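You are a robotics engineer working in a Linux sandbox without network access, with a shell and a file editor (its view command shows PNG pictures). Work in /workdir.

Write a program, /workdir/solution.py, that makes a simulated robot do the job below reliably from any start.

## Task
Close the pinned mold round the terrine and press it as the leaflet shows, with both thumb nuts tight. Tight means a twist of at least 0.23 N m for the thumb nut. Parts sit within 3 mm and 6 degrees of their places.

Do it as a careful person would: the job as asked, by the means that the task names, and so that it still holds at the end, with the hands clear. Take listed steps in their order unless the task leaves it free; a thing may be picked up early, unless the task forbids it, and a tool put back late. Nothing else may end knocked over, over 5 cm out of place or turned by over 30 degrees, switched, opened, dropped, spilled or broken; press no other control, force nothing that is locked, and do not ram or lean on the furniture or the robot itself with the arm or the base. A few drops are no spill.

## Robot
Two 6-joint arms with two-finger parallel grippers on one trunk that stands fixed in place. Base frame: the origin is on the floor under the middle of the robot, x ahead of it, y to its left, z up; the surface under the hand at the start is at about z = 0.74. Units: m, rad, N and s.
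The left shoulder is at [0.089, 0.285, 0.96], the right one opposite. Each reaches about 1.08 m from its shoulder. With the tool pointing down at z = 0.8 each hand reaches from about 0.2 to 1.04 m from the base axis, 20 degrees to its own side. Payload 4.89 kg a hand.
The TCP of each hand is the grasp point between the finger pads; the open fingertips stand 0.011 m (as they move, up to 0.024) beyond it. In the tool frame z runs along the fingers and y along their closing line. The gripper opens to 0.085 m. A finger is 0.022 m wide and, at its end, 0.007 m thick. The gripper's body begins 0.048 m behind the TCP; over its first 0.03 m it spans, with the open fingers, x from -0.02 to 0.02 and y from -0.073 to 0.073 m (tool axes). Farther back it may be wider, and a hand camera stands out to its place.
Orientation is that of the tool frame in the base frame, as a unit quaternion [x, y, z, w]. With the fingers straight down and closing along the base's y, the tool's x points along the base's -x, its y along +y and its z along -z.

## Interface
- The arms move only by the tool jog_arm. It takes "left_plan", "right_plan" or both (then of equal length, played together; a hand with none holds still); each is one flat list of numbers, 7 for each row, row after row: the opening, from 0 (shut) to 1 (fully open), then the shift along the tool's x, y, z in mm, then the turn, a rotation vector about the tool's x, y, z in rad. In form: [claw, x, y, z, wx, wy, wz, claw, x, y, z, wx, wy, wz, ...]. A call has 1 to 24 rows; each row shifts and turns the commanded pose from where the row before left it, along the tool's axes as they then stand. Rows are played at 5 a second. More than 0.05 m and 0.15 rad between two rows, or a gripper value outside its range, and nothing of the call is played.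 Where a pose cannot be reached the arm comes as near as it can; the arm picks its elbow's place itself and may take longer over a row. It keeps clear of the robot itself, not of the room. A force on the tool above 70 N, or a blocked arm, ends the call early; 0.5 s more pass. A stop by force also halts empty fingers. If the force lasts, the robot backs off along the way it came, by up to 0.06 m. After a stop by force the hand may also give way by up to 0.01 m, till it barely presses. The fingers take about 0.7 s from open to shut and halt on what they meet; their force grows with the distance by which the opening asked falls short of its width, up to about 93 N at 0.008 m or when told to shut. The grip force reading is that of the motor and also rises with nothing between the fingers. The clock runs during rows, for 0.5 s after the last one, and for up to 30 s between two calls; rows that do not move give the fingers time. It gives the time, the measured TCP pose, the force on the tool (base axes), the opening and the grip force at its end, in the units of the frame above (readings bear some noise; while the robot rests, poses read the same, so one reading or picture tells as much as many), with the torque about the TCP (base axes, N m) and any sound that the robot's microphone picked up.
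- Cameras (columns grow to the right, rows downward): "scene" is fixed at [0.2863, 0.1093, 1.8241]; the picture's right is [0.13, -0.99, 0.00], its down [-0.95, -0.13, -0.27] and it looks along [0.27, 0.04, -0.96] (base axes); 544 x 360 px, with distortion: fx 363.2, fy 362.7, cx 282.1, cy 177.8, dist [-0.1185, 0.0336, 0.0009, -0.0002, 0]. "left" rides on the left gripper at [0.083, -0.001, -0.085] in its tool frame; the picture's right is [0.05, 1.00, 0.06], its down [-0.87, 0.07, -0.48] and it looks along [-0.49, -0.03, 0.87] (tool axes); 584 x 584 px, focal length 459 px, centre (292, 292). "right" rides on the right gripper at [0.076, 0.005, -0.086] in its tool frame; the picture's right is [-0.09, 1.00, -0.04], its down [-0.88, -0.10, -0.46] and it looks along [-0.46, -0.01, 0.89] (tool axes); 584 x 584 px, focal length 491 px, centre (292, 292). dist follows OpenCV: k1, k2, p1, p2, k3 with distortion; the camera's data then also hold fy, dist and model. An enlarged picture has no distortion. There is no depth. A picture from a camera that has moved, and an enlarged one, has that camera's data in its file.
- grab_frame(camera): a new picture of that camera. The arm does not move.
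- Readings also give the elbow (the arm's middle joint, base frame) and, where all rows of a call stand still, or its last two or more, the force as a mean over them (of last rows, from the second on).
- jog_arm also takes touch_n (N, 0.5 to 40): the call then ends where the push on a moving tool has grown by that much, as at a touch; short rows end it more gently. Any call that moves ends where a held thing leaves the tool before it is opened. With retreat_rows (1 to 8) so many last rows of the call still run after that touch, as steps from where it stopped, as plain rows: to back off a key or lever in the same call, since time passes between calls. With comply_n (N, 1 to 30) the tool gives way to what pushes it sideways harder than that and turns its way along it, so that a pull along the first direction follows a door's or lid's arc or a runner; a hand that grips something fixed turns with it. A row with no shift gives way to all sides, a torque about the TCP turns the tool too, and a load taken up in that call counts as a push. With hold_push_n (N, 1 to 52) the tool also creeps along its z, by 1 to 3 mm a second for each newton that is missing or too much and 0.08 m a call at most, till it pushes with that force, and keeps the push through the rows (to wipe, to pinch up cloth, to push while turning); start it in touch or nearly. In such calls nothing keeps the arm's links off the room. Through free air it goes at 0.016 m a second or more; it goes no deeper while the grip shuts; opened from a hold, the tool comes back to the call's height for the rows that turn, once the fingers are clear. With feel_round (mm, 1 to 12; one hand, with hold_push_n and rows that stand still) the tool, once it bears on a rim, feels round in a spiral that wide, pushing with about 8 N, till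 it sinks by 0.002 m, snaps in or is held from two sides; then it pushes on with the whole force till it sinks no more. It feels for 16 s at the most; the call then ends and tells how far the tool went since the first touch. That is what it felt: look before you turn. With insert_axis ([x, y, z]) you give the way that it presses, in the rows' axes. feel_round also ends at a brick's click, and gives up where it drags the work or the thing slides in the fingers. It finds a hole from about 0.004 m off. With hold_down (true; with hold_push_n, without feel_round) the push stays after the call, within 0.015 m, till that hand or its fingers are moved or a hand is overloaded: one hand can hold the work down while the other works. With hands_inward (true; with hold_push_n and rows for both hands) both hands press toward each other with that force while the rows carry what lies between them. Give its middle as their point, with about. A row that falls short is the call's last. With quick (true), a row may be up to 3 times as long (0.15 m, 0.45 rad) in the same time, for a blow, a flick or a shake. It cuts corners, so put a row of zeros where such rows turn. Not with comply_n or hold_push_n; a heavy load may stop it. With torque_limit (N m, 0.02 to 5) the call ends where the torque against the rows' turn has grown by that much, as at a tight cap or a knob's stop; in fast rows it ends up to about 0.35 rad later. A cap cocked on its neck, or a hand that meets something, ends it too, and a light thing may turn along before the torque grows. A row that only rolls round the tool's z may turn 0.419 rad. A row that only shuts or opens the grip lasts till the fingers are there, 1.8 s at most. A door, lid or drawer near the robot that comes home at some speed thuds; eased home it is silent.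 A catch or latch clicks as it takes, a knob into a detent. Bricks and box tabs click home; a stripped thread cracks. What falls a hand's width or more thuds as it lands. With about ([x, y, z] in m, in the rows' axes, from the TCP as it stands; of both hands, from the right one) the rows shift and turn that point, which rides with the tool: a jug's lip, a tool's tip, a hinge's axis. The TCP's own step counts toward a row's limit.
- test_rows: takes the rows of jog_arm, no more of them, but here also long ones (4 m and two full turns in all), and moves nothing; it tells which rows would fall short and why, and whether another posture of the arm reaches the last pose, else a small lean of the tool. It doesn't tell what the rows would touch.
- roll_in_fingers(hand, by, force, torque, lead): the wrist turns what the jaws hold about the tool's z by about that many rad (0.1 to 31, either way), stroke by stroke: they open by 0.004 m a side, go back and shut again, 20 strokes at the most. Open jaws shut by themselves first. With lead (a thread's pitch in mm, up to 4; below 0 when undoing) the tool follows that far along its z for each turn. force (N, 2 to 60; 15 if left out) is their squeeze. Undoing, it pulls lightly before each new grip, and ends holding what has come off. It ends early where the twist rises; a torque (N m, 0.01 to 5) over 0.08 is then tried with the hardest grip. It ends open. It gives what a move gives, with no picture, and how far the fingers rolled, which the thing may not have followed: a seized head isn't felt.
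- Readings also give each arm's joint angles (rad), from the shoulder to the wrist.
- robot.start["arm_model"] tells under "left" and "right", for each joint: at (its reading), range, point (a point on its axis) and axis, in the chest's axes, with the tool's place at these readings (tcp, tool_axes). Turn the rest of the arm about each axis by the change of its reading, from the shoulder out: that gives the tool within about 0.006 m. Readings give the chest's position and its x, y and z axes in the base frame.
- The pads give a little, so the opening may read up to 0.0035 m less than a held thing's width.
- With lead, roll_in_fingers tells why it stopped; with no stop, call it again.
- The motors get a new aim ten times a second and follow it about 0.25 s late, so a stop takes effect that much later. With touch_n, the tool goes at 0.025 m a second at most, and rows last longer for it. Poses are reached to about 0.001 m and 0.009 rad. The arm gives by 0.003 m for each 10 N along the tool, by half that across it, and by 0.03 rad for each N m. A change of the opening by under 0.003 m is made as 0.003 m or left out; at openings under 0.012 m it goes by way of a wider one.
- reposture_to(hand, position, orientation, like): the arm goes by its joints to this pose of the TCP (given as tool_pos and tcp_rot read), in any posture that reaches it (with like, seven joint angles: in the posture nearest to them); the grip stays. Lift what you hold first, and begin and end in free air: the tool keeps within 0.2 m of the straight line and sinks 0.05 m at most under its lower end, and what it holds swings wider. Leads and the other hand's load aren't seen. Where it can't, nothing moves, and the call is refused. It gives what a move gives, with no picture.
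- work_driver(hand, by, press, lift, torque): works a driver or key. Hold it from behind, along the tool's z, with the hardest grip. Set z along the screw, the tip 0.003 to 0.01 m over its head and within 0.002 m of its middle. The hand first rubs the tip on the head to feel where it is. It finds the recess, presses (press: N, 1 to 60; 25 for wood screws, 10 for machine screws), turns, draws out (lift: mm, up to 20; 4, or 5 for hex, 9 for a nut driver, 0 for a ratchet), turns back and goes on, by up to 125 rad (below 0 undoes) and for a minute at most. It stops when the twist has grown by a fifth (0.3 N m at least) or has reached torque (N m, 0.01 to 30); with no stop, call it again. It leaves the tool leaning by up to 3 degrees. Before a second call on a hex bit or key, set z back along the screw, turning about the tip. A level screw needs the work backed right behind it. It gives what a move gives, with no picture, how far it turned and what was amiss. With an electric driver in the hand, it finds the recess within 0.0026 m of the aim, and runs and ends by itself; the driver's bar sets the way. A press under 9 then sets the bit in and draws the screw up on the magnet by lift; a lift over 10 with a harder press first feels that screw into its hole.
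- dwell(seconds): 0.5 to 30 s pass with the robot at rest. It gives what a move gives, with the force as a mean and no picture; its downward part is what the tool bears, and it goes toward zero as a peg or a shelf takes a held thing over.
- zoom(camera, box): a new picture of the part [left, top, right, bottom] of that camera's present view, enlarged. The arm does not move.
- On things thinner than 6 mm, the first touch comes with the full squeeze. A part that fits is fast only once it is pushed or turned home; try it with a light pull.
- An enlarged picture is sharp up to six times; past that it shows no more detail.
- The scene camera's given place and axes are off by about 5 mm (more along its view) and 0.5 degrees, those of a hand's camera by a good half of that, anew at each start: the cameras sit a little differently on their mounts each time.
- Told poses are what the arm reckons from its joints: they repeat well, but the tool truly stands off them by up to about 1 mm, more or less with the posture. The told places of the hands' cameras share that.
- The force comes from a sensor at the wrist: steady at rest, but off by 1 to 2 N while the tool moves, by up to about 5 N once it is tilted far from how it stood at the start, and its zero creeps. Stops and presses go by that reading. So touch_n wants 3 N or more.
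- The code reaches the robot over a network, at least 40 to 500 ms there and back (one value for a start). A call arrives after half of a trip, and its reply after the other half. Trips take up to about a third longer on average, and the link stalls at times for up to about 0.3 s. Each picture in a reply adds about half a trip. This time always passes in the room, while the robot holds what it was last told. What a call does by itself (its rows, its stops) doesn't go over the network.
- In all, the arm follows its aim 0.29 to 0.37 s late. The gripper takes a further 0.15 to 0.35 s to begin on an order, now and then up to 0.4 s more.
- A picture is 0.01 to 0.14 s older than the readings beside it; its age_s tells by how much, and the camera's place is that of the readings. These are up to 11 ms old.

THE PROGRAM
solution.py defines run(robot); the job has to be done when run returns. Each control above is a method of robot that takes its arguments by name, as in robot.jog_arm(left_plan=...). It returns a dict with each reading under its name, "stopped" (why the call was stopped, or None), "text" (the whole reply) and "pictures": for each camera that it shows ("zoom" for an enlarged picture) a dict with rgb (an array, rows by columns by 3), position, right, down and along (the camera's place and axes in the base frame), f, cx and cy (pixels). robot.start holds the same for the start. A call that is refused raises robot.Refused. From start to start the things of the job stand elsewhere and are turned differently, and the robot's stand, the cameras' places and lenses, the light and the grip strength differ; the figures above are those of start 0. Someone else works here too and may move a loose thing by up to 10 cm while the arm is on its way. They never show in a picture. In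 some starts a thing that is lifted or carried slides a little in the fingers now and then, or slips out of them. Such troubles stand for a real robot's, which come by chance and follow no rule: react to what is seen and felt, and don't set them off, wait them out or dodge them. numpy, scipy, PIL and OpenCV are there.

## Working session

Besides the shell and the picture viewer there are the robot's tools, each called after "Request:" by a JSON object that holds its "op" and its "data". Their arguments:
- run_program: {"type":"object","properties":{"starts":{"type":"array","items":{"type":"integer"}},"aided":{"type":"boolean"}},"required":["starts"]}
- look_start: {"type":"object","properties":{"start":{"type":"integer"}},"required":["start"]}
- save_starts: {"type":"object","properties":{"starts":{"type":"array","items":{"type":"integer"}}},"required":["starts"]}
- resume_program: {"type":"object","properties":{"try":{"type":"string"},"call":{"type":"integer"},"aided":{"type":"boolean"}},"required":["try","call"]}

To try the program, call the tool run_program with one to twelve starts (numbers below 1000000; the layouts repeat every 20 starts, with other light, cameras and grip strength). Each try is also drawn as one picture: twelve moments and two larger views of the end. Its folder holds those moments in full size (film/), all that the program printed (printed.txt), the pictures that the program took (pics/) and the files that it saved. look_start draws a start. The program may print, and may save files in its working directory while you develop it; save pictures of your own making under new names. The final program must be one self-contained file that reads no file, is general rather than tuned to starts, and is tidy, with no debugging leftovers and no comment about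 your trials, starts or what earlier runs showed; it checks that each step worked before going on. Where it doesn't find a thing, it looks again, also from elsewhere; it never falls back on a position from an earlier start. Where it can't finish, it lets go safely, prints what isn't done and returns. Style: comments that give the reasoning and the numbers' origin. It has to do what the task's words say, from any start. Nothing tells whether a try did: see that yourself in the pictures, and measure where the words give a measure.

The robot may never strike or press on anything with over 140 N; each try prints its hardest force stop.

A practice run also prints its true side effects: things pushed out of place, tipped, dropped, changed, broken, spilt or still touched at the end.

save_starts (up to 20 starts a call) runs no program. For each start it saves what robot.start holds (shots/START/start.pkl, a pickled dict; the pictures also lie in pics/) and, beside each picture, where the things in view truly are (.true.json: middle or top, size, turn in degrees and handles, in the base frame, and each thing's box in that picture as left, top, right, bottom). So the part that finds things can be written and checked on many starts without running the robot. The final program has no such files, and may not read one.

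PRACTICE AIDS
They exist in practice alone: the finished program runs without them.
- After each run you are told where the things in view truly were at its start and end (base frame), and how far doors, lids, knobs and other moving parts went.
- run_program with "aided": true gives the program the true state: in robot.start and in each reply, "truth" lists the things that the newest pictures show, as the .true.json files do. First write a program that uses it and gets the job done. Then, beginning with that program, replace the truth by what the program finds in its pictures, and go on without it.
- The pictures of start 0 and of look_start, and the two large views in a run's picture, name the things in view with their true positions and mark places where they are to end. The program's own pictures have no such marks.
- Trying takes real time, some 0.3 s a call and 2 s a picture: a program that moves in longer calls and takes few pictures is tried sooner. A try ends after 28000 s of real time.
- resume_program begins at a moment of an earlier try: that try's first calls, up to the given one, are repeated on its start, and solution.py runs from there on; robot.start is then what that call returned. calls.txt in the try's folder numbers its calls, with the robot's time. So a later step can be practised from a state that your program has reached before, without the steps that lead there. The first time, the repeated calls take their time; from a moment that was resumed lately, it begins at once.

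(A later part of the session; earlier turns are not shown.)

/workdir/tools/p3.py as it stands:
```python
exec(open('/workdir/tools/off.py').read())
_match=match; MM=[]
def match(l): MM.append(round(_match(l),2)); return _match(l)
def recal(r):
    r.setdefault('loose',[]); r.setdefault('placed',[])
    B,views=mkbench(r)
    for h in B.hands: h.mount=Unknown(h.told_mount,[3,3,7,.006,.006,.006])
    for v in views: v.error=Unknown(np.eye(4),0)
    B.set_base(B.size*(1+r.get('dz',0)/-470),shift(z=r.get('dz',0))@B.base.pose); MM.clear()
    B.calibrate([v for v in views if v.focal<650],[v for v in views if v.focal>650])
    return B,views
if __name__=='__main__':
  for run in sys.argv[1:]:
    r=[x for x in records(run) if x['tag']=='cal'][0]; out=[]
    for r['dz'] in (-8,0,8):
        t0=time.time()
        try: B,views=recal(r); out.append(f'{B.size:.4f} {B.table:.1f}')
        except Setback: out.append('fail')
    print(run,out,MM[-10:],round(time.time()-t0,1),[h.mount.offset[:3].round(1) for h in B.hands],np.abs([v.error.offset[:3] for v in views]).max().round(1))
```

```bash
cd /workdir && cat src/d_vision.py src/e_chart.py; cat exp/dev.py
```

```text
# ---------------------------------------------------------------------------
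# Seeing: the parts' edges are laid over the pictures and moved until they match
# ---------------------------------------------------------------------------

# A change of log colour per pixel that counts as half an edge; wood grain stays well below it.
EDGE = 0.045
# Red against green tells meat from wood, and from a yellow board too.
MEAT = np.array([[2.5, -2.0, -0.5]])
# Below the first match an outline has only found the chance edges of other things; the second leaves no doubt.
FOUND, SURE = 0.4, 0.55


def camera_pose(picture):
    pose = shift(*1000 * np.asarray(picture["position"]))
    axes = np.array([picture["right"], picture["down"], picture["along"]]).T
    pose[:3, :3] = Rotation.from_matrix(axes).as_matrix()
    return pose


def pick_pixels(image, pixels, way=cv2.INTER_LINEAR):
    return cv2.remap(image, pixels.astype(np.float32), None, way)


def slopes_of(tone):
    return [cv2.Sobel(tone, -1, *order, scale=1 / 8) for order in ((1, 0), (0, 1))]


def edges_of(slopes):
    """Edges in two channels: their strength (0 to 1) times the cosine and the sine of twice their normal's angle."""
    sideways, downward = slopes
    cosine, sine = (cv2.transform(part, np.ones((1, 3))) for part in (sideways ** 2 - downward ** 2, 2 * sideways * downward))
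    return cv2.merge([cosine, sine]) / (cv2.magnitude(cosine, sine) + EDGE ** 2)[..., None]


class View:
    """A hand camera's picture, with the pose and the opening that the hand had."""

    def __init__(self, picture, hand):
        self.hand, self.opening = hand, hand.opening
        self.tool = camera_pose(picture) @ inverse(hand.told_mount)
        self.rgb = np.ascontiguousarray(picture["rgb"], np.uint8)
        self.size = np.array(self.rgb.shape[1::-1])
        # The told centre counts from the picture's corner, OpenCV from the first pixel's middle.
        self.focal, self.centre = picture["f"], np.array([picture["cx"], picture["cy"]]) - 0.5
        # The logarithm makes edges independent of the exposure; the offset tames the grain in the dark.
        self.tones = np.float32(np.log(np.arange(256) + 0.2 * np.median(self.rgb) + 8))
        self.error = Unknown(np.eye(4), 0)

    def tone(self, blur=0):
        return cv2.GaussianBlur(cv2.LUT(self.rgb, self.tones), (0, 0), np.hypot(0.8, blur))

    def slopes(self):
        return slopes_of(self.tone())

    def now(self):
        return self.tool @ self.hand.mount() @ self.error()

    def project(self, points):
        seen = apply(inverse(self.now()), points)
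        return seen[..., :2] / np.maximum(seen[..., 2:], 1) * self.focal + self.centre

    def inside(self, pixels, border=3):
        return np.all((pixels > border) & (pixels < self.size - 1 - border), -1)

    def fingers(self):
        """What of its own hand can get in the camera's way."""
        return Body("hand", hand_shapes(self.opening, np.zeros(3))[:-3], self.tool)

    def pads(self):
        """Known things close to the lens, which fix the camera's place on the hand."""
        return Body("pads", [Pad(self.opening, side) for side in SIDES], lambda: self.now() @ inverse(self.hand.mount()))

    def meat_slopes(self, middle):
        """Slopes that show only where the colour of meat ends, going outward from a point. Streaks of fat are closed over."""
        streak = int(5 * self.focal / norm(middle - self.now()[:3, 3])) | 1
        redness = cv2.transform(self.tone(1), MEAT)
        redness = cv2.morphologyEx(redness, cv2.MORPH_CLOSE, cv2.getStructuringElement(cv2.MORPH_ELLIPSE, (streak, streak)))
        sideways, downward = slopes_of(redness)
        column, row = self.project(middle)
        fades = sideways * (np.arange(self.size[0]) - column) + downward * (np.arange(self.size[1]) - row)[:, None] < 0
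        return [cv2.merge([slope * fades] * 3) for slope in (sideways, downward)]

    def flattened(self, plane, cell, size):
        """The picture laid onto a plane's grid, and a mask of the cells that it truly shows."""
        corners = np.float32([[0, 0], [1, 0], [1, 1], [0, 1]]) * self.size
        eye = inverse(plane) @ self.now()
        rays = np.column_stack([(corners - self.centre) / self.focal, np.ones(4)]) @ eye[:3, :3].T
        cells = (eye[:2, 3] - rays[:, :2] / rays[:, 2:] * eye[2, 3]) / cell
        warp = cv2.getPerspectiveTransform(np.float32(corners), np.float32(cells))
        clear = np.ones(self.size[::-1], np.uint8)
        for shape in self.fingers().shapes:
            points = apply(self.tool, shape.corners())
            cv2.fillConvexPoly(clear, cv2.convexHull(np.int32(self.project(points))), 0)
        clear = cv2.erode(clear, np.ones((13, 13)), borderValue=0)
        tone = self.tone(0.4 * cell * self.focal / abs(eye[2, 3]))
        return (cv2.warpPerspective(tone, warp, size, borderMode=cv2.BORDER_REPLICATE),
                cv2.warpPerspective(clear, warp, size, flags=cv2.INTER_NEAREST))


class Unknown:
    """A pose known to within a spread: three shifts, three turns and a growth, about a pivot frame."""

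    def __init__(self, pose, spread, pivot=None):
        pivot = np.eye(4) if pivot is None else pivot
        self.before, self.after = pose @ pivot, inverse(pivot)
        self.spread, self.offset = np.zeros(7), np.zeros(7)
        self.spread[:np.size(spread)] = spread

    def __call__(self):
        change = shift(*self.offset[:3]) @ turn(*self.offset[3:6])
        change[:3, :3] *= 1 + self.offset[6]
        return self.before @ change @ self.after


class Outline:
    """The edge points of one body that one view should show."""

    def __init__(self, view, body, others):
        self.view, self.body = view, body
        eye, pose = view.now()[:3, 3], body.now()
        # A point about every sixth pixel: closer ones would share their noise.
        points, along = body.edges(eye, np.clip(6 * norm(eye - pose[:3, 3]) / view.focal, 1.5, 4))
        world = apply(pose, points)
        keep = view.inside(view.project(world))
        others = [other for other in others if other is not body and other.pose is not view.tool]
        for other in others + ([] if body.kind == "pads" else [view.fingers()]):
            if keep.any():
                keep[keep] = ~other.hides(world[keep], eye, 1.5 if other.kind == "hand" else -0.2)
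        self.points, self.along = points[keep], along[keep]
        self.slopes = view.slopes
        if body.kind == "terrine" and keep.any():
            self.slopes = view.meat_slopes(apply(pose, body.corners().mean(0)))

    def pixels(self):
        return self.view.project(apply(self.body.now(), self.points))

    def normals(self):
        along = unit(self.view.project(apply(self.body.now(), self.points + 0.1 * self.along)) - self.pixels())
        return along[:, ::-1] * [-1, 1]

    def motion(self, unknown, index):
        """How the points move in the picture with one of an unknown's seven numbers."""
        before = self.pixels()
        unknown.offset[index] += 1e-5
        after = self.pixels()
        unknown.offset[index] -= 1e-5
        return (after - before) / 1e-5

    def nearest_edges(self, reach):
        """For each point, the way along its normal to the likeliest edge, and that edge's strength."""
        normals = self.normals()
        ways = np.linspace(-1, 1, 41) * (2 * reach + 1)
        line = self.pixels()[:, None] + normals[:, None] * ways[:, None]
        sideways, downward = (pick_pixels(slope, line, cv2.INTER_CUBIC) for slope in self.slopes)
        across = norm(sideways * normals[:, None, :1] + downward * normals[:, None, 1:]) ** 2
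        along = norm(sideways * normals[:, None, 1:] - downward * normals[:, None, :1]) ** 2
        strength = np.zeros_like(across)
        peaks = (across[:, 1:-1] >= across[:, 2:]) & (across[:, 1:-1] > across[:, :-2])
        strength[:, 1:-1] = peaks * (across / (across + 2 * along + EDGE ** 2))[:, 1:-1]
        best = np.argmax(strength * np.exp(-0.5 * (ways / reach) ** 2), 1)
        return ways[best], strength[np.arange(len(best)), best]

    def support(self):
        ways, strength = self.nearest_edges(1.0)
        return strength * np.exp(-0.5 * (ways / 1.2) ** 2)


def outlines(views, bodies, others=()):
    found = [Outline(view, body, [*bodies, *others]) for view in views for body in bodies]
    return [line for line in found if len(line.points) >= 8]


def match(lines):
    """The share of the outlines that lies on edges of the pictures.

    A long part that is off along its length still lies on its long edges, so the others count as much as they do.
    """
    if not lines:
        return 0.0
    support = np.concatenate([line.support() for line in lines])
    lengthwise = np.concatenate([np.abs(line.along[:, 0]) > 0.999 for line in lines])
    shares = [(support[group].sum() + 5 * support.mean()) / (group.sum() + 5) for group in (lengthwise, ~lengthwise)]
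    return float(np.sqrt(np.prod(shares)))


def scan(lines, unknown, ranges):
    """Tries a grid of offsets and keeps the best, so that a fit does not settle on a neighbouring edge."""
    motions = [np.stack([line.motion(unknown, index) for index in ranges], -1) for line in lines]
    moved = [(line, motion) for line, motion in zip(lines, motions) if np.abs(motion).max() > 1e-3]
    if not moved:
        return
    speed = np.percentile(np.vstack([np.linalg.norm(motion, axis=1) for _, motion in moved]), 80, axis=0)
    most = {1: 60, 2: 40, 3: 11}[len(ranges)]
    axes = [np.linspace(-far, far, 2 * int(np.clip(far * fast / 1.5, 1, most)) + 1)
            for far, fast in zip(ranges.values(), speed)]
    grid = np.stack(np.meshgrid(*axes), -1).reshape(-1, len(ranges)).astype(np.float32)
    total = np.zeros(len(grid))
    thin = max(1, sum(len(line.points) for line, _ in moved) // 300)
    for line, motion in moved:
        pixels = line.pixels()[::thin].astype(np.float32) + np.tensordot(grid, motion[::thin].astype(np.float32), (1, 2))
        edges = pick_pixels(edges_of(line.slopes), pixels)
        wanted = (line.normals()[::thin] @ [1, 1j]) ** 2
        total += np.maximum(edges[..., 0] * wanted.real + edges[..., 1] * wanted.imag, 0).sum(1)
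    # Of two equally good offsets the smaller one wins.
    total *= 1 - 0.03 * np.mean((grid / list(ranges.values())) ** 2, 1)
    unknown.offset[list(ranges)] += grid[np.argmax(total)]


def fit(lines, unknowns, reaches=(3, 2, 1.5, 1, 1, 0.8)):
    """Robust least squares on the edges' distances, each unknown held to its spread."""
    free = [(unknown, index) for unknown in unknowns for index in np.flatnonzero(unknown.spread)]
    stiffness = np.array([unknown.spread[index] ** -2.0 for unknown, index in free])
    moves = [np.stack([np.sum(line.motion(*number) * line.normals(), 1) for number in free], 1) for line in lines]
    for reach in reaches:
        system = np.diag(stiffness)
        pull = -stiffness * [unknown.offset[index] for unknown, index in free]
        for line, move in zip(lines, moves):
            ways, strength = line.nearest_edges(reach)
            # Points of one edge share their errors, hence less than a full weight each.
            weights = 0.5 * strength / (1 + (ways / reach) ** 2) ** 2
            system += move.T @ (move * weights[:, None])
            pull += move.T @ (weights * ways)
        for (unknown, index), change in zip(free, np.linalg.solve(system, pull)):
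            unknown.offset[index] += change


def search(views, bodies, others, unknowns, scans, jumps=()):
    """Fits the first body and its unknown after each of ever wider scans, keeps the best fit and gives its match.

    While no fit is beyond doubt, it starts over after the next jump. Scans and jumps name the unknown's numbers by index.
    """
    starts, results = [unknown.offset for unknown in unknowns], []
    for jump in [{}, *jumps]:
        for rank, ranges in enumerate(scans):
            for unknown, start in zip(unknowns, starts):
                unknown.offset = start.copy()
            unknowns[0].offset[list(jump)] += list(jump.values())
            scan(outlines(views, bodies[:1], bodies[1:] + others), unknowns[0], ranges)
            lines = outlines(views, bodies, others)
            fit(lines, unknowns)
            # A wider scan has more chance edges to pick from, so it has to do clearly better.
            score = match([line for line in lines if line.body is bodies[0]]) - 0.025 * rank
            results.append((score, [unknown.offset for unknown in unknowns]))
        score, offsets = max(results, key=lambda result: result[0])
        if score > SURE:
            break
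    for unknown, offset in zip(unknowns, offsets):
        unknown.offset = offset
    return score


# ---------------------------------------------------------------------------
# Searching the table
# ---------------------------------------------------------------------------

class Chart:
    """Pictures laid onto level planes. The edges that lie in a plane fall together from all views."""

    WAYS = 12

    def __init__(self, views, middle, half, cell):
        self.views, self.low, self.cell = views, np.subtract(middle, half), cell
        self.size = tuple(int(2 * side / cell) for side in np.broadcast_to(half, 2))
        self.layers = {}

    def layer(self, z):
        """For each direction, how strong an edge (in percent) lies within a cell of each place, at every second cell."""
        if z not in self.layers:
            # Half a blank view is counted in, so that an edge which only one view shows weighs less.
            total, count = np.zeros((*self.size[::-1], 2), np.float32), np.float32(0.5)
            for view in self.views:
                tone, seen = view.flattened(shift(*self.low, z), self.cell, self.size)
                cv2.accumulate(edges_of(slopes_of(tone)), total, seen)
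                count = count + seen
            angles = 2 * np.pi * np.arange(self.WAYS) / self.WAYS
            along = [-cv2.transform(total, np.array([[np.cos(angle), np.sin(angle)]])) / count for angle in angles]
            self.layers[z] = [np.uint8(100 * cv2.dilate(np.maximum(edges, 0), None)[::2, ::2]) for edges in along]
        return self.layers[z]

    def marks(self, z):
        """The places of the clear edges in a plane."""
        return self.low + 2 * self.cell * np.argwhere(np.max(self.layer(z), 0) > 58)[:, ::-1]

    def candidates(self, body, table, count, others=()):
        """The poses, best first, in which most of a resting body's rims lie on edges, away from the other bodies."""
        radius = norm(body.rims(10)[0][:, :2]).max()
        points, along = body.rims(max(radius / 12, 3))
        pad = int(radius / self.cell / 2) + 2
        heights = 4 * np.round((table + points[:, 2]) / 4)
        layers = {z: [np.pad(edges, pad) for edges in self.layer(z)] for z in set(heights)}
        rows, columns = self.layer(heights[0])[0].shape
        best, yaws = np.zeros((rows, columns), np.uint16), np.zeros((rows, columns))
        symmetry = 1 if tilt_of(body.pose) else SYMMETRY[body.kind] or 100
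        for yaw in np.arange(0, 2 * np.pi / symmetry, 2 * self.cell / radius):
            cells = pad + np.round(apply(turn(z=yaw), points)[:, :2] / self.cell / 2).astype(int)
            ways = np.round((np.arctan2(along[:, 1], along[:, 0]) + yaw) / np.pi * self.WAYS).astype(int)
            votes = np.zeros_like(best)
            for (column, row), z, way in zip(cells, heights, ways % self.WAYS):
                votes += layers[z][way][row:row + rows, column:column + columns]
            yaws[votes > best] = yaw
            best = np.maximum(best, votes)
        for other in others:
            cells = (apply(other.pose, other.corners())[:, :2] - self.low) / (2 * self.cell)
            cv2.fillConvexPoly(best, cv2.convexHull(np.int32(cells)), 0)
        found = []
        for _ in range(count):
            _, votes, _, cell = cv2.minMaxLoc(best)
            pose = shift(*(self.low + 2 * self.cell * np.array(cell)), table) @ turn(z=yaws[cell[::-1]]) @ body.pose
            found.append((votes / len(points) / 100, pose))
            cv2.circle(best, cell, int(6 / self.cell), 0, -1)
        return found


def relief(first, second, table):
    """Points on whatever stands on the table, from two pictures taken side by side at one height."""
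    eyes = first.now()[:3, 3], second.now()[:3, 3]
    apart, height = eyes[1] - eyes[0], eyes[0][2] - table
    plane = shift(*eyes[0][:2], table) @ turn(z=np.arctan2(apart[1], apart[0])) @ shift(-500, -420)
    (left, seen), (right, also_seen) = (view.flattened(plane, 1.0, (940, 840)) for view in (first, second))
    # On the table's plane a point shifts by more the higher it is; the floor shifts the other way.
    matcher = cv2.StereoSGBM_create(-40, 144, 5, 200, 1600, 1, 0, 15, 150, 1)
    images = [np.uint8(np.clip(128 + 90 * (tone - tone[seen & also_seen > 0].mean(0)), 0, 255)) for tone in (left, right)]
    parallax = matcher.compute(*images) / 16
    rows, columns = np.nonzero((parallax > 2) & (seen > 0) & (norm(slopes_of(left)[0]) > EDGE / 2))
    keep = also_seen[rows, columns - np.int32(parallax[rows, columns])] > 0
    rows, columns = rows[keep], columns[keep]
    share = (parallax / (parallax + norm(apart) + 1e-9))[rows, columns, None]
    return (1 - share) * apply(plane, np.stack([columns, rows, 0 * rows], 1)) + share * eyes[0]


# ======================= DEV OVERLAY (never in the final file) =======================
import pickle, time, traceback
np.set_printoptions(precision=2, suppress=True, linewidth=200)
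KINDS = {'terrine press base': 'base', 'pork terrine': 'terrine', 'long mold wall': 'long wall', 'short mold wall': 'short wall',
         'mold pin': 'pin', 'pressing plate': 'plate', 'press bar': 'bar', 'press spacer': 'spacer', 'thumb nut': 'nut'}
DEV = dict(n=0, t=0, truth=None, log=open('log.txt', 'w'), lines=[], pics=[], goal=np.eye(4), r=None)
def log(*a):
    print(f"[{DEV['t']:6.1f} #{DEV['n']}]", *a, file=DEV['log'], flush=True)
def p6(T):
    return f"{T[:3, 3].round(1)} {(rotvec(T) * 1000).round(0)}"
class Spy:
    def __init__(s, robot): s._r = robot; s.start = robot.start; s.Refused = robot.Refused
    def __getattr__(s, name):
        def call(**kw):
            try: r = getattr(s._r, name)(**kw)
            except s.Refused as e:
                log('REFUSED', name, e); raise
            DEV['n'] += 1; DEV['t'] = r.get('t', DEV['t'])
            if 'left_wrist_force' in r: DEV['r'] = r
            if r.get('truth'): DEV['truth'] = r['truth']
            if name == 'zoom':
                DEV['pic'] = dict(n=DEV['n'], pic=dict(r['pictures']['zoom'], rgb=None), truth=r.get('truth'))
            if r.get('stopped') and 'as much as was asked' not in r['stopped']: log('  STOP', name, r['stopped'])
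            extra = [l for l in r['text'].split('\n') if not l.startswith(('t:', 'left_', 'right_', 'chest', 'left joints', 'right joints')) and l != 'every row is in reach' and l != r.get('stopped')]
            if extra and name != 'zoom': log('  TEXT', name, ' | '.join(extra)[:400])
            return r
        return call
def wrapm(cls, name, after=None, before=None):
    f = getattr(cls, name)
    def g(self, *a, **k):
        b = before(self, *a, **k) if before else None
        t0 = time.process_time(); r = None
        try:
            r = f(self, *a, **k)
            return r
        finally:
            DEV['cpu'] = time.process_time() - t0
            try:
                if after: after(self, r, b, *a, **k)
            except Exception: log('DEVERR', traceback.format_exc()[-300:])
    setattr(cls, name, g)
wrapm(Setback, '__init__', lambda s, r, b, *a: log('SETBACK', *a))
def drawv(view, lines):
    im = np.clip(view.rgb[..., ::-1] * min(1.6, 120 / np.median(view.rgb)), 0, 255).astype(np.uint8).copy()
    for l in lines:
        if l.view is view:
            for p, w in zip(l.pixels(), l.support()):
                cv2.circle(im, tuple(int(q) for q in np.round(p * 8)), 6, (0, 255, 0) if w > 0.4 else (0, 0, 255), -1, cv2.LINE_AA, 3)
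    return im
_fit = fit
def fit(lines, *a, **k):
    DEV['lines'] = lines
    return _fit(lines, *a, **k)
_match = match
def match(lines):
    m = _match(lines); DEV.setdefault('m', []).append(round(m, 2)); return m
def vrec(v): return dict(v.rec, h=v.hand.name, opening=v.opening, told=v.hand.told_mount, mount=v.hand.mount(), error=v.error())
def record(**k):
    with open('rec.pkl', 'ab') as f: pickle.dump(k, f)
def _vi(s, r, b, pic, hand): s.rec = DEV['pic']
wrapm(View, '__init__', _vi)
wrapm(Bench, '__init__', lambda s, *a: DEV.update(job=s))
def snap(tag, views=None, **more):
    draw = views is None
    views = views or list(dict.fromkeys(l.view for l in DEV['lines'])); J = DEV['job']
    record(tag=tag, n=DEV['n'], views=[vrec(v) for v in views], size=J.size, table=J.table, base=J.base.pose if J.base else None,
           bodies=[(b.kind, b.now()) for b in dict.fromkeys(l.body for l in DEV['lines'])], mounts=[h.mount() for h in J.hands], told=[h.told_mount for h in J.hands],
           placed=[(b.kind, b.now()) for b in J.placed], loose=[(b.kind, b.now()) for b in J.loose], **more)
    if views and draw:
        cv2.imwrite(f"o{DEV['n']:03d}_{tag.replace(' ', '')}.jpg", np.hstack([cv2.resize(drawv(v, DEV['lines']), (584, 584)) for v in views[:6]]))
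def matches():
    return ' '.join(f"{l.body.kind[:2]}{len(l.points)}:{_match([l]):.2f}" for l in DEV['lines'])
def force(h): return np.array(DEV['r'][h.name + '_wrist_force']).round(1)
def _moved(self, r, b, *poses, **k):
    e = poses[-1].copy(); d = self.pose @ inverse(e); d[:3, 3] = self.pose[:3, 3] - e[:3, 3]
    log('   ', 'feel' if 'force' in k else 'go', self.name[0], self.pose[:3, 3].round(0), 'err', p6(d), 'F', force(self), 'w', round(self.opening, 1), 'TOUCH' if r else '')
wrapm(Hand, 'go', _moved); wrapm(Hand, 'feel', _moved)
wrapm(Hand, 'open_to', lambda s, r, b, w: log('    open_to', round(w, 1), '->', round(s.opening, 1), 'F', force(s)))
def _cal(s, r, b, *a):
    log('CAL size', round(s.size, 4), 'base', p6(s.base.pose), [h.mount.offset[:3] for h in s.hands], matches()); snap('cal')
wrapm(Bench, 'calibrate', _cal)
wrapm(Bench, 'sweep', lambda s, r, b: DEV.update(sweep=r))
def _sv(s, r, b):
    log('SURVEY', len(s.loose), 'loose', len(s.clutter), 'clutter', 'cpu', round(DEV['cpu']), ' '.join(f'{p.kind[:5]}{p.pose[:3, 3].round(0) - [0, 0, round(s.table)]}' for p in s.loose)); snap('survey', DEV.pop('sweep'), clutter=s.clutter)
wrapm(Bench, 'survey', _sv)
def _co(s, *a):
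    DEV['goal'] = s.goal
    log('CHOOSE', s.part.kind, s.part.pose[:3, 3].round(0), s.hand.name, 'lean', round(180 - np.degrees(tilt_of(s.grip.tool))), 'at', s.grip.tool[:3, 3].round(0), 'goal', s.goal[:3, 3].round(0))
wrapm(Transfer, 'grasp', None, _co)
def _ref(s, r, b, *a, **k):
    part = s.part
    log('  confirm', part.kind, p6(inverse(b) @ part.pose), 'z', round(part.pose[2, 3] - s.bench.table, 1), matches()); snap('r' + part.kind, before=b)
wrapm(Transfer, 'confirm', _ref, lambda s, *a, **k: s.part.pose.copy())
def _exa(s, r, b, hand, part, pose, *a):
    r = pose() if r is None else r
    d = pose.after @ inverse(b[1]) @ r @ inverse(pose.after)
    log('  measure' if hand.load else '  INSPECT', part.kind, 'dbase', p6(inverse(b[0]) @ s.base.pose), 'dpart', p6(d),
        'OFF', p6(inverse(s.base.pose @ DEV['goal']) @ (hand.pose if hand.load else s.base.pose) @ r), matches(), DEV['m'][:5])
    snap(('m' if hand.load else 'i') + part.kind, before=b, after=r, pivot=inverse(pose.after), spread=pose.spread, goal=DEV['goal'])
def _exb(s, hand, part, pose, *a):
    DEV['m'] = []; return s.base.pose.copy(), pose()
wrapm(Bench, 'examine', _exa, _exb)
wrapm(Transfer, 'lower', lambda s, r, b, *a: log('   lowered', a, np.array(s.held_off())))
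wrapm(Transfer, 'start_thread', lambda s, r, b, *a: log('   THREAD', r, np.array(s.held_off())))
_tighten = tighten
def tighten(bench, kind, seat):
    DEV['goal'] = seat; log('TIGHTEN'); return _tighten(bench, kind, seat)
_run = run
def run(robot):
    try: _run(Spy(robot))
    except Exception:
        log(traceback.format_exc()); print(traceback.format_exc()[-400:])
    print('time', DEV['t'], 'calls', DEV['n'])
```

```bash
cd /workdir && cat tools/lg.sh; ls runs/018_start12 | head -30; tools/lg.sh 018_start12 60 80 | cut -c1-260
```

```text
#!/bin/bash
# lg.sh run from to [grep-v pattern]
awk -v a=$2 -v b=$3 '{n=$0; sub(/^[^#]*#/,"",n); sub(/\].*/,"",n); if (n+0>=a && n+0<=b) print}' /workdir/runs/$1/log.txt | sed -e 's/; the commanded pose.*//' -e 's/stopped in //' -e 's/the force on the tool changed by as much as was asked/touch/' -e 's/  */ /g' -e 's/\[ /[/g' -e 's/\. / /g' -e 's/\.\]/]/g' -e 's/^\[[0-9.]* /[/' | grep -Ev "${4:-XXXX}"
calls.txt
film
film.png
log.txt
o063_cal.jpg
o065_rterrine.jpg
o067_rterrine.jpg
o075_mterrine.jpg
o135_rterrine.jpg
o137_rterrine.jpg
o144_mterrine.jpg
o148_mterrine.jpg
o151_mterrine.jpg
o156_iterrine.jpg
o159_rlongwall.jpg
o161_rlongwall.jpg
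o168_mlongwall.jpg
o172_mlongwall.jpg
o178_ilongwall.jpg
o180_rlongwall.jpg
o182_rlongwall.jpg
o245_rlongwall.jpg
o248_rlongwall.jpg
o258_rlongwall.jpg
o260_rlongwall.jpg
o270_mlongwall.jpg
o274_mlongwall.jpg
o280_ilongwall.jpg
o284_rshortwall.jpg
o286_rshortwall.jpg
[#60] go r [774 -77 1112] err [0.3 1 0.2] [1 -1 9] F [-0.4 0.6 0.5] w 85.1 
[#63] go r [524 -278 1101] err [-0.6 1 -0.5] [2 -2 -4] F [1.6 0.7 0.6] w 85.1 
[#63] CAL size 1.0537 base [704.1 -34.3 746.2] [-0 -1 1488] [array([-2.25, 1.31, 2.52]), array([-0.21, -1.92, 3.6 ])] ba898:0.76 ba900:0.82 ba899:0.81 ba899:0.83 ba906:0.74 ba909:0.71 pa114:0.92 pa114:0.93 pa108:0.96 pa108:0.93
[#63] SURVEY 16 loose 2697 clutter cpu 34 bar[796 2 -1] rack[867 -1 -1] plate[732 -313 -1] terri[504 -335 9] long [814 277 -1] long [683 250 -1] short[522 153 0] short[925 334 0] pin[850 -62 5] pin[862 -22 5] pin[872 18 5] pin[885 60 6] nut[843 -259 0] nut[733
[#63] CHOOSE terrine [504 -335 755] right lean 0 at [-0 0 35] goal [0 0 17]
[#64] go r [504 -334 946] err [0 0.1 -0.1] [-5 3 4] F [-0.1 0.9 0.5] w 85.1 
[#65] confirm terrine [0.6 -0.2 -0.4] [-19 -10 -2] z 8.8 te122:0.90
[#66] feel r [503 -334 845] err [-0 0.5 -0.2] [-2 -2 -7] F [0.1 0.4 1.3] w 85.1 
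[#67] confirm terrine [-0.1 -0.2 -0 ] [-4 5 0] z 8.8 te122:0.89 te162:0.91
[#68] feel r [503 -335 789] err [-0.2 -0.5 -0.3] [4 -3 2] F [0 0.2 0.7] w 85.1 
[#69] open_to 57.6 -> 58.9 F [0.5 -0.2 1.2]
[#70] STOP jog_arm row 6 (right hand): the held thing left the tool
[#71] go r [503 -335 849] err [-0.5 0 -0.6] [-3 -1 -0] F [-0.1 -0.4 -0.5] w 57.9 
[#72] go r [503 -335 951] err [0.6 -0.1 0.3] [0 0 -0] F [0 0.9 -0.6] w 57.9 
[#73] go r [704 -35 951] err [0.3 -0.1 1 ] [5 -1 -1] F [-0.4 -0.3 0.2] w 57.9 
[#75] SETBACK the terrine is not where it should be
[#75] measure terrine dbase [0 0 -0] [0 0 0] dpart [-1.4 0.1 16.2] [-2 69 -3] OFF [-0.5 -0.3 137.6] [0 63 2] te90:0.00 ba98:0.85 te120:0.11 ba882:0.70 [0.71, 0.71, 0.02, 0.03, 0.04]
[#76] go r [503 -335 953] err [-0 0.1 1.8] [-3 1 2] F [-0.4 -0.2 -0.2] w 57.9 
[#78] feel r [505 -334 824] err [1.3 1 22.9] [-4 4 2] F [0.2 0.2 0.9] w 57.9 TOUCH
[#79] open_to 68.1 -> 68.0 F [-0.1 0.2 0.9]
[#80] go r [504 -334 946] err [-0.6 -0.5 0 ] [0 -4 -0] F [0.3 0.5 0.4] w 68.0 
```

View /workdir/runs/018_start12/o075_mterrine.jpg

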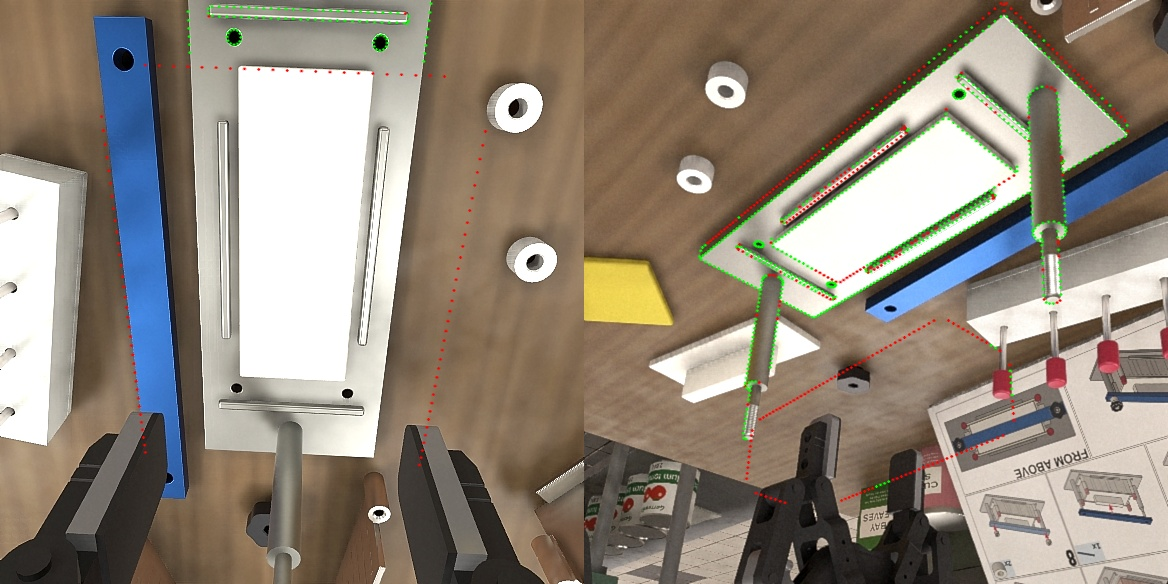

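```bash
cd /workdir && cat tools/rp.py; cat tools/ed.py
```

```text
"""Replays the examine records of runs with the present source."""
__name__='x'
exec(open('/workdir/tools/p3.py').read())
def p6(T): return f"{T[:3, 3].round(1)} {(rotvec(T) * 1000).round(0).astype(int)}".replace('  ',' ').replace('  ',' ')
_search=search; SC=[]
def search(*a,**k):
    s=_search(*a,**k); SC.append(round(s,2)); return s
_fit=fit; LAST={}
def fit(lines,*a,**k): LAST['lines']=lines; return _fit(lines,*a,**k)
def replay(run,want=lambda r:True,recalib=True):
    R=records(run); C=recal([x for x in R if x['tag']=='cal'][0])[0] if recalib else None; disc=None; basep=None
    for r in R:
        if r['tag'][0] in 'rs': disc=None
        if r['tag'][0] not in 'mi' or not want(r): continue
        B,views=mkbench(r); kind=r['tag'][1:]
        if C:
            for h,c in zip(B.hands,C.hands): h.mount=c.mount
            B.set_base(C.size,r['before'][0]); B.table=C.table
        B.base.pose=r['before'][0]
        hand=views[0].hand; hand.look=lambda *a:views[0]; B.other(hand).look=lambda *a:views[1]; hand.opening=views[0].opening
        B.discord=disc or Unknown(np.eye(4),DISCORD); part=Body(kind,B.shapes[kind],r['before'][1]); SC.clear()
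        B.placed=[b for b in B.placed if not(b.kind==kind and norm(b.pose[:2,3]-(B.base.pose@r['goal'])[:2,3])<10)]
        try:
            if r['tag'][0]=='m':
                gs=[Grip(B.size,h,hd,l) for h in HOLDS[kind] for hd in h.headings for l in LEANS]
                g=min(gs,key=lambda g:norm(rotvec(part.pose@g.tool))*50+norm((part.pose@g.tool)[:3,3]))
                if kind=='terrine': w=hand.opening/2+float(os.environ.get('W',0)); b=part.shapes[0]; part.shapes=[Box([b.low[0],-w,0],[b.high[0],w,b.high[2]],b.radius,False)]
                hand.load=part; T=Transfer(B,hand,part,g,r['goal']); T.measure()
                out='nom '+p6(inverse(g.pinch)@part.pose@g.tool@g.pinch); off=inverse(B.base.pose@r['goal'])@hand.pose@part.pose; old=inverse(r['base']@r['goal'])@hand.pose@r['after']
            else:
                T=Transfer(B,hand,part,None,r['goal']); seat=T.inspect(r['before'][1]) if r['spread'][3] or kind!='nut' else B.examine(hand,part,Unknown(r['before'][1],[.5,.5,3,0,0,1]),[{2:2},{2:16}],[{5:s} for s in np.radians([20,-20,10,-10,30])])
                out=''; off=inverse(r['goal'])@seat; old=inverse(r['goal'])@r['after']
            print(run[-2:],r['n'],r['tag'],out,'off',p6(off),'vs old',(off[:3,3]-old[:3,3]).round(1),SC)
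        except Setback as e: print(run[-2:],r['n'],r['tag'],'SETBACK',e,SC)
        disc=B.discord
        if os.environ.get('DRAW'): cv2.imwrite(f'/workdir/v/r{r["n"]}.png',np.hstack([draw(v,LAST['lines'],1.5) for v in views]))
if sys.argv[0].endswith('rp.py'):
    import re
    for run in sys.argv[2:]: replay(run,lambda r:re.search(sys.argv[1],f"{r['tag']}#{r['n']}"),run<'015')
def sub(p,old,new):
    s=open(p).read(); assert s.count(old)==1,(p,old,s.count(old)); open(p,'w').write(s.replace(old,new))
def between(p,a,b,new):
    s=open(p).read(); i=s.index(a); j=s.index(b,i) if b else len(s); open(p,'w').write(s[:i]+new+s[j:])
A,GE,P,V,C,H,G,J=['/workdir/src/'+n+'.py' for n in 'a_head b_geom c_parts d_vision e_chart f_hand g_bench h_job'.split()]
D='/workdir/exp/dev.py'
```

```bash
cd /workdir && for r in runs/01[5678]_start*; do echo -n "$(basename $r): "; awk '/CHOOSE terrine/{f=1} f&&/open_to/{o=1} o&&/(open_to|  go |STOP)/{print} /measure terrine/{f=0;o=0}' $r/log.txt | sed -e 's/.*open_to \([0-9.]*\) -> \([0-9.]*\) F \[.* \([-0-9.]*\) *\]/| ask \1 got \2 Fz \3;/' -e 's/.*STOP.*left the tool.*/LEFT/' -e 's/.* F \[.* \([-0-9.][-0-9.]*\) *\] w \([0-9.]*\).*/\1,\2/' | tr '\n' ' ' | cut -c1-230; echo; done
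```

```text
015_start42: | ask 52.0 got 53.6 Fz 0.8; -4.6,53.6 -4.5,53.6 -4.3,53.6 

015_start46: | ask 56.7 got 58.4 Fz 0.1; -5.,57.9 -4.4,57.9 -4.3,57.9 | ask 56.7 got 58.4 Fz 1.6; -5.2,57.9 -4.8,57.9 -4.3,57.9 

015_start48: | ask 57.8 got 59.2 Fz 0.8; -5.6,59.2 -5.8,59.2 -5.5,59.2 

015_start49: | ask 54.1 got 56.1 Fz 0.4; -6.,55.7 -6.5,55.7 -6.1,55.7 | ask 54.1 got 56.1 Fz 0.3; -5.5,56.1 -6.4,56.1 -6.,56.1 

015_start52: 
015_start57: | ask 54.4 got 56.1 Fz 0.9; -5.,56.1 -4.8,56.1 -4.1,56.1 

016_start40: | ask 57.4 got 58.4 Fz 0.4; -6.,58.4 -6.2,58.4 -5.7,58.4 

016_start41: | ask 58.5 got 60.4 Fz 0.1; -6.5,60.1 -6.2,60.1 -6.2,60.1 

016_start43: | ask 54.5 got 56.0 Fz 1.8; -4.4,55.5 -4.3,55.5 -4.,55.5 

016_start44: | ask 92.3 got 85.3 Fz 0.2; -0.2,85.3 -1.,85.3 0.3,85.3 -0.3,85.3 -0.7,85.3 -1.2,85.3 -0.5,85.3 -1.4,85.3 -1.5,85.3 -1.,85.3 -0.4,85.3 -0.5,85.3 -1.1,85.3 -0.4,85.3 -0.7,85.3 0.7,85.3 0.,85.3 -0.7,85.3 -0.4,85.3 0.3,85.3 -0.4,85.3

016_start45: | ask 52.2 got 53.5 Fz 1.3; -5.4,53.5 -5.4,53.5 -4.2,53.5 

016_start47: | ask 57.8 got 59.2 Fz 1.8; -4.1,59.2 -4.2,59.2 -3.9,59.2 

016_start69: | ask 54.7 got 56.8 Fz 0.9; -4.6,56.5 -4.2,56.5 -4.1,56.5 

016_start72: | ask 57.6 got 59.3 Fz 1.4; LEFT -4.5,58.9 -5.2,58.9 -5.,58.9 

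017_start10: 
017_start11: 
017_start13: 
017_start14: 
017_start15: 
018_start12: | ask 57.6 got 58.9 Fz 1.2; LEFT -0.5,57.9 -0.6,57.9 0.2,57.9 | ask 57.6 got 59.5 Fz 1.9; -5.,58.9 -5.1,58.9 -4.9,58.9 

018_start16: | ask 53.1 got 54.7 Fz 0.6; -4.3,54.7 -3.8,54.7 -4.1,54.7 

018_start18: | ask 59.2 got 60.5 Fz 0.8; -5.9,60.5 -7.2,60.5 -5.8,60.5 

018_start19: | ask 58.7 got 60.1 Fz 0.5; -7.2,60.1 -6.7,60.1 -6.6,60.1 

018_start3: | ask 54.5 got 55.7 Fz 0.6; -4.4,55.7 -4.6,55.7 -4.2,55.7 

018_start4: | ask 51.7 got 53.3 Fz 1.8; -4.4,52.7 -4.8,52.7 -4.6,52.7 
```

```bash
cd /workdir && tools/lg.sh 018_start18 205 222 '  go|TEXT' | cut -c1-420; echo; tools/lg.sh 018_start18 335 346 'TEXT' | cut -c1-420
```

```text
[#205] measure long wall dbase [-0.1 0.1 -0.9] [-0 0 0] dpart [-0.6 0 -0.4] [-5 3 -2] OFF [0.2 0.5 165.3] [2 3 -0] lo118:0.79 ba232:0.88 lo270:0.62 ba595:0.67 [0.75, 0.75, 0.64, 0.64, 0.65]
[#207] feel r [604 -134 850] err [0.1 0.5 1 ] [-4 3 -0] F [0.3 0.7 -0.1] w 4.4 
[#209] measure long wall dbase [0 -0.3 0.3] [0 0 1] dpart [0.4 0.1 0.6] [-2 -3 -3] OFF [0.1 0.3 11.9] [-2 0 0] lo120:0.79 ba135:0.81 lo189:0.73 ba588:0.67 [0.7, 0.7, 0.72, 0.72, 0.72]
[#210] feel r [605 -134 842] err [0.4 0.1 0.5] [5 -3 0] F [-0.2 -1.7 0.9] w 4.4 
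[#211] feel r [605 -134 838] err [0.1 -0.3 4.5] [-2 -1 0] F [-0.1 0.7 -0.2] w 4.4 TOUCH
[#211] lowered (0, 0) [0.55 -0.52]
[#212] open_to 11.4 -> 10.8 F [0.5 0.6 -0.1]
[#213] go r [606 -134 949] err [0.8 0.2 0.1] [0 -0 -0] F [0.3 0.7 -0.5] w 10.8 
[#215] INSPECT long wall dbase [0.1 0 0.2] [0 -0 -0] dpart [0.2 -0.9 0.2] [-10 -1 -2] OFF [-0.2 -1.2 -0.3] [-12 1 -1] lo165:0.76 ba169:0.77 lo176:0.68 ba576:0.67 [0.69, 0.69, 0.71, 0.71]
[#216] go r [766 -356 1088] err [-0 -0.7 -0.1] [-3 -1 -1] F [1.6 2.1 1.5] w 84.8 
[#216] CHOOSE short wall [560 125 744] left lean 0 at [6 36 74] goal [104 0 11]
[#217] go l [565 160 948] err [0.9 -0.3 -0.4] [-3 6 -3] F [0.2 0.3 -0.1] w 82.8 
[#218] SETBACK the short wall is not where it was
[#218] confirm short wall [-3.8 8.3 -0 ] [-0 0 68] z -0.5 sh228:0.20
[#219] open_to 89.8 -> 82.8 F [0.2 0.2 -0.1]
[#220] go l [564 160 973] err [-1.3 0.1 -0.1] [-0 0 -0] F [0.6 0.1 0 ] w 82.8 
[#222] go r [436 -496 1103] err [0.7 -0.4 -0.5] [10 5 3] F [2.3 1.2 0.1] w 84.8 

[#335] go r [412 -439 1103] err [-0.2 -0.4 0.2] [4 3 -1] F [1.9 1.2 0 ] w 84.8 
[#337] go r [379 -471 1102] err [0.6 1 -0.7] [4 -2 -2] F [2.1 1.3 0.4] w 84.8 
[#338] SURVEY 13 loose 2714 clutter cpu 22 bar[752 -89 -2] rack[822 4 -1] plate[810 -445 -1] short[560 124 11] short[561 -74 6] pin[827 69 5] pin[818 -60 6] pin[824 27 5] pin[821 -17 5] nut[737 315 -1] nut[866 -106 -2] space[881 -313 -1] space[742 134 -1]
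[#339] go l [386 128 1086] err [-0.4 -0 -0.1] [3 4 -2] F [0.1 -1.1 -0.3] w 85.2 
[#339] CHOOSE short wall [561 -74 751] right lean 0 at [6 -36 74] goal [104 0 11]
[#340] go r [556 -111 946] err [-1.2 -0.9 -2.2] [-4 3 3] F [0.5 1.1 -0.4] w 84.8 
[#341] confirm short wall [-3.5 -0.7 -0.1] [-0 -0 -6] z 5.9 sh89:0.41
[#342] feel r [554 -111 857] err [0.7 -1.5 -0.1] [-4 1 0] F [0.9 1 -0.8] w 27.6 
[#343] SETBACK the short wall is not where it was
[#343] confirm short wall [0 0.1 -0.4] [-0 0 -8] z 5.6 sh91:0.41 sh110:0.26
[#344] open_to 34.6 -> 34.5 F [0.5 1 -0.6]
[#345] go r [554 -111 948] err [-0.3 -0.1 0.3] [-0 -2 0] F [0.4 0.9 -0.6] w 34.5 
[#346] go l [359 411 1107] err [-0.9 0.5 -1.2] [-3 -2 8] F [1 -1.1 -0.2] w 85.2 
```

```bash
cd /workdir && tools/lg.sh 018_start19 150 162 '  go|TEXT' | cut -c1-420; echo; tools/lg.sh 018_start19 212 222 'TEXT' | cut -c1-420; grep SURVEY runs/018_start19/log.txt | cut -c1-200; ls runs/018_start19
```

```text
[#150] go r [341 -439 1104] err [0.8 0.5 0.1] [4 -2 -5] F [0.1 -1.3 0.2] w 85.1 
[#151] SURVEY 15 loose 3100 clutter cpu 24 bar[712 -134 -3] rack[797 -190 -1] plate[759 -446 -1] long [655 195 -1] long [636 241 9] short[828 152 -1] short[651 22 2] pin[795 -169 5] pin[801 -212 4] pin[806 -254 5] pin[786 -127 5] nut[815 241 0] nut[943 -277 -2] space[800 301 0] space[652 -95 2]
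[#153] go r [670 -326 1090] err [-0.8 0.7 -1.3] [-6 1 4] F [0.8 -3.1 0.9] w 85.1 
[#153] CHOOSE long wall [636 241 746] left lean 0 at [0 -0 83] goal [0 36 11]
[#154] go l [635 241 938] err [-1 -0.1 -1.3] [7 5 -8] F [-1 0.3 0.8] w 85.1 
[#155] confirm long wall [-3 -6.6 0.8] [3 -0 -68] z 9.0 lo289:0.49
[#156] feel l [644 240 852] err [0.6 -0.6 -0.1] [1 -1 8] F [-0.8 -1.1 0.7] w 15.5 
[#157] confirm long wall [0.2 -0.9 -0.9] [-6 -1 -1] z 8.1 lo275:0.41 lo300:0.44
[#158] feel l [645 241 829] err [0.9 0.4 0.2] [-1 -5 -5] F [-0.2 -0.1 0.9] w 15.5 
[#159] open_to 0 -> 0.0 F [-0.5 -0.2 0.9]
[#159] SETBACK the fingers did not close on the long wall
[#160] open_to 10.9 -> 10.9 F [-0.7 -0.1 1.2]
[#161] go l [644 241 939] err [-0.5 -0.2 -0.5] [-0 0 -0] F [-0.4 -0.4 -0.2] w 10.9 

[#212] SURVEY 15 loose 2470 clutter cpu 25 bar[713 -134 -2] rack[797 -190 -2] plate[758 -446 -1] long [655 194 -1] long [885 72 4] short[828 152 -1] short[652 22 1] pin[801 -213 4] pin[794 -169 5] pin[808 -255 4] pin[789 -126 4] nut[816 241 0] nut[942 -277 -2] space[800 301 0] space[653 -95 1]
[#214] go r [671 -328 1092] err [-0 -0.9 0.1] [-0 1 1] F [0.9 -3.2 0.4] w 85.1 
[#214] CHOOSE long wall [655 194 736] left lean 0 at [0 -0 83] goal [0 36 11]
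[#215] go l [653 194 940] err [-1.8 -0.1 0.8] [-5 2 -2] F [-0.9 -0.3 0.3] w 84.8 
[#216] confirm long wall [-0.2 -0.2 -0.6] [-2 -0 7] z -1.7 lo272:0.80
[#217] feel l [656 195 840] err [0.6 1.3 -1.1] [2 0 -1] F [-0.8 -0.5 0.9] w 15.5 
[#218] confirm long wall [-0.3 -0.7 0.1] [-4 1 -4] z -1.6 lo282:0.78 lo318:0.87
[#219] feel l [655 194 819] err [-0.6 -0.4 0 ] [2 4 4] F [-0.6 -0.2 0.5] w 15.5 
[#220] open_to 0 -> 9.6 F [-0.7 -0.2 2.9]
[#220] SETBACK the fingers did not close on the long wall
[#221] open_to 16.6 -> 16.5 F [-0.9 -0.3 0.3]
[#222] go l [655 193 939] err [-0.4 -0.5 -0.1] [-0 0 0] F [-0.9 -0.8 -0.3] w 16.5 
[  84.2 #64] SURVEY 16 loose 2749 clutter cpu 34 bar[ 713. -134.   -1.] rack[ 798. -190.    0.] plate[ 759. -446.    0.] terri[ 583. -503.   11.] long [601. 233.   0.] long [652. 194.   0.] short[828.
[ 232.7 #151] SURVEY 15 loose 3100 clutter cpu 24 bar[ 712. -134.   -3.] rack[ 797. -190.   -1.] plate[ 759. -446.   -1.] long [655. 195.  -1.] long [636. 241.   9.] short[828. 152.  -1.] short[651.  
[ 333.5 #212] SURVEY 15 loose 2470 clutter cpu 25 bar[ 713. -134.   -2.] rack[ 797. -190.   -2.] plate[ 758. -446.   -1.] long [655. 194.  -1.] long [885.  72.   4.] short[828. 152.  -1.] short[652.  
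[ 444.8 #273] SURVEY 15 loose 2853 clutter cpu 25 bar[ 713. -134.   -2.] rack[ 798. -190.   -2.] plate[ 758. -446.   -1.] long [636. 240.  -2.] long [661. 196.  -1.] short[828. 152.   0.] short[652.  
[ 516.0 #323] SURVEY 15 loose 3016 clutter cpu 24 bar[ 713. -135.    1.] rack[ 798. -190.    0.] plate[ 758. -446.    1.] long [635. 240.   0.] long [660. 195.   0.] short[829. 151.   2.] short[653.  
[ 592.1 #373] SURVEY 15 loose 2809 clutter cpu 25 bar[ 713. -134.   -2.] rack[ 798. -190.   -2.] plate[ 758. -446.   -3.] long [635. 240.   0.] long [661. 195.  -1.] short[828. 151.  -1.] short[651.  
[ 665.1 #423] SURVEY 15 loose 2983 clutter cpu 26 bar[ 713. -134.   -2.] rack[ 798. -190.   -3.] plate[ 758. -446.   -3.] long [636. 240.  -1.] long [661. 196.   0.] short[828. 152.  -1.] short[652.  
calls.txt
film
film.png
log.txt
o064_cal.jpg
o066_rterrine.jpg
o068_rterrine.jpg
o076_mterrine.jpg
o080_mterrine.jpg
o085_iterrine.jpg
o088_rlongwall.jpg
o090_rlongwall.jpg
o155_rlongwall.jpg
o157_rlongwall.jpg
o216_rlongwall.jpg
o218_rlongwall.jpg
pics
printed.txt
rec.pkl
solution.py
```

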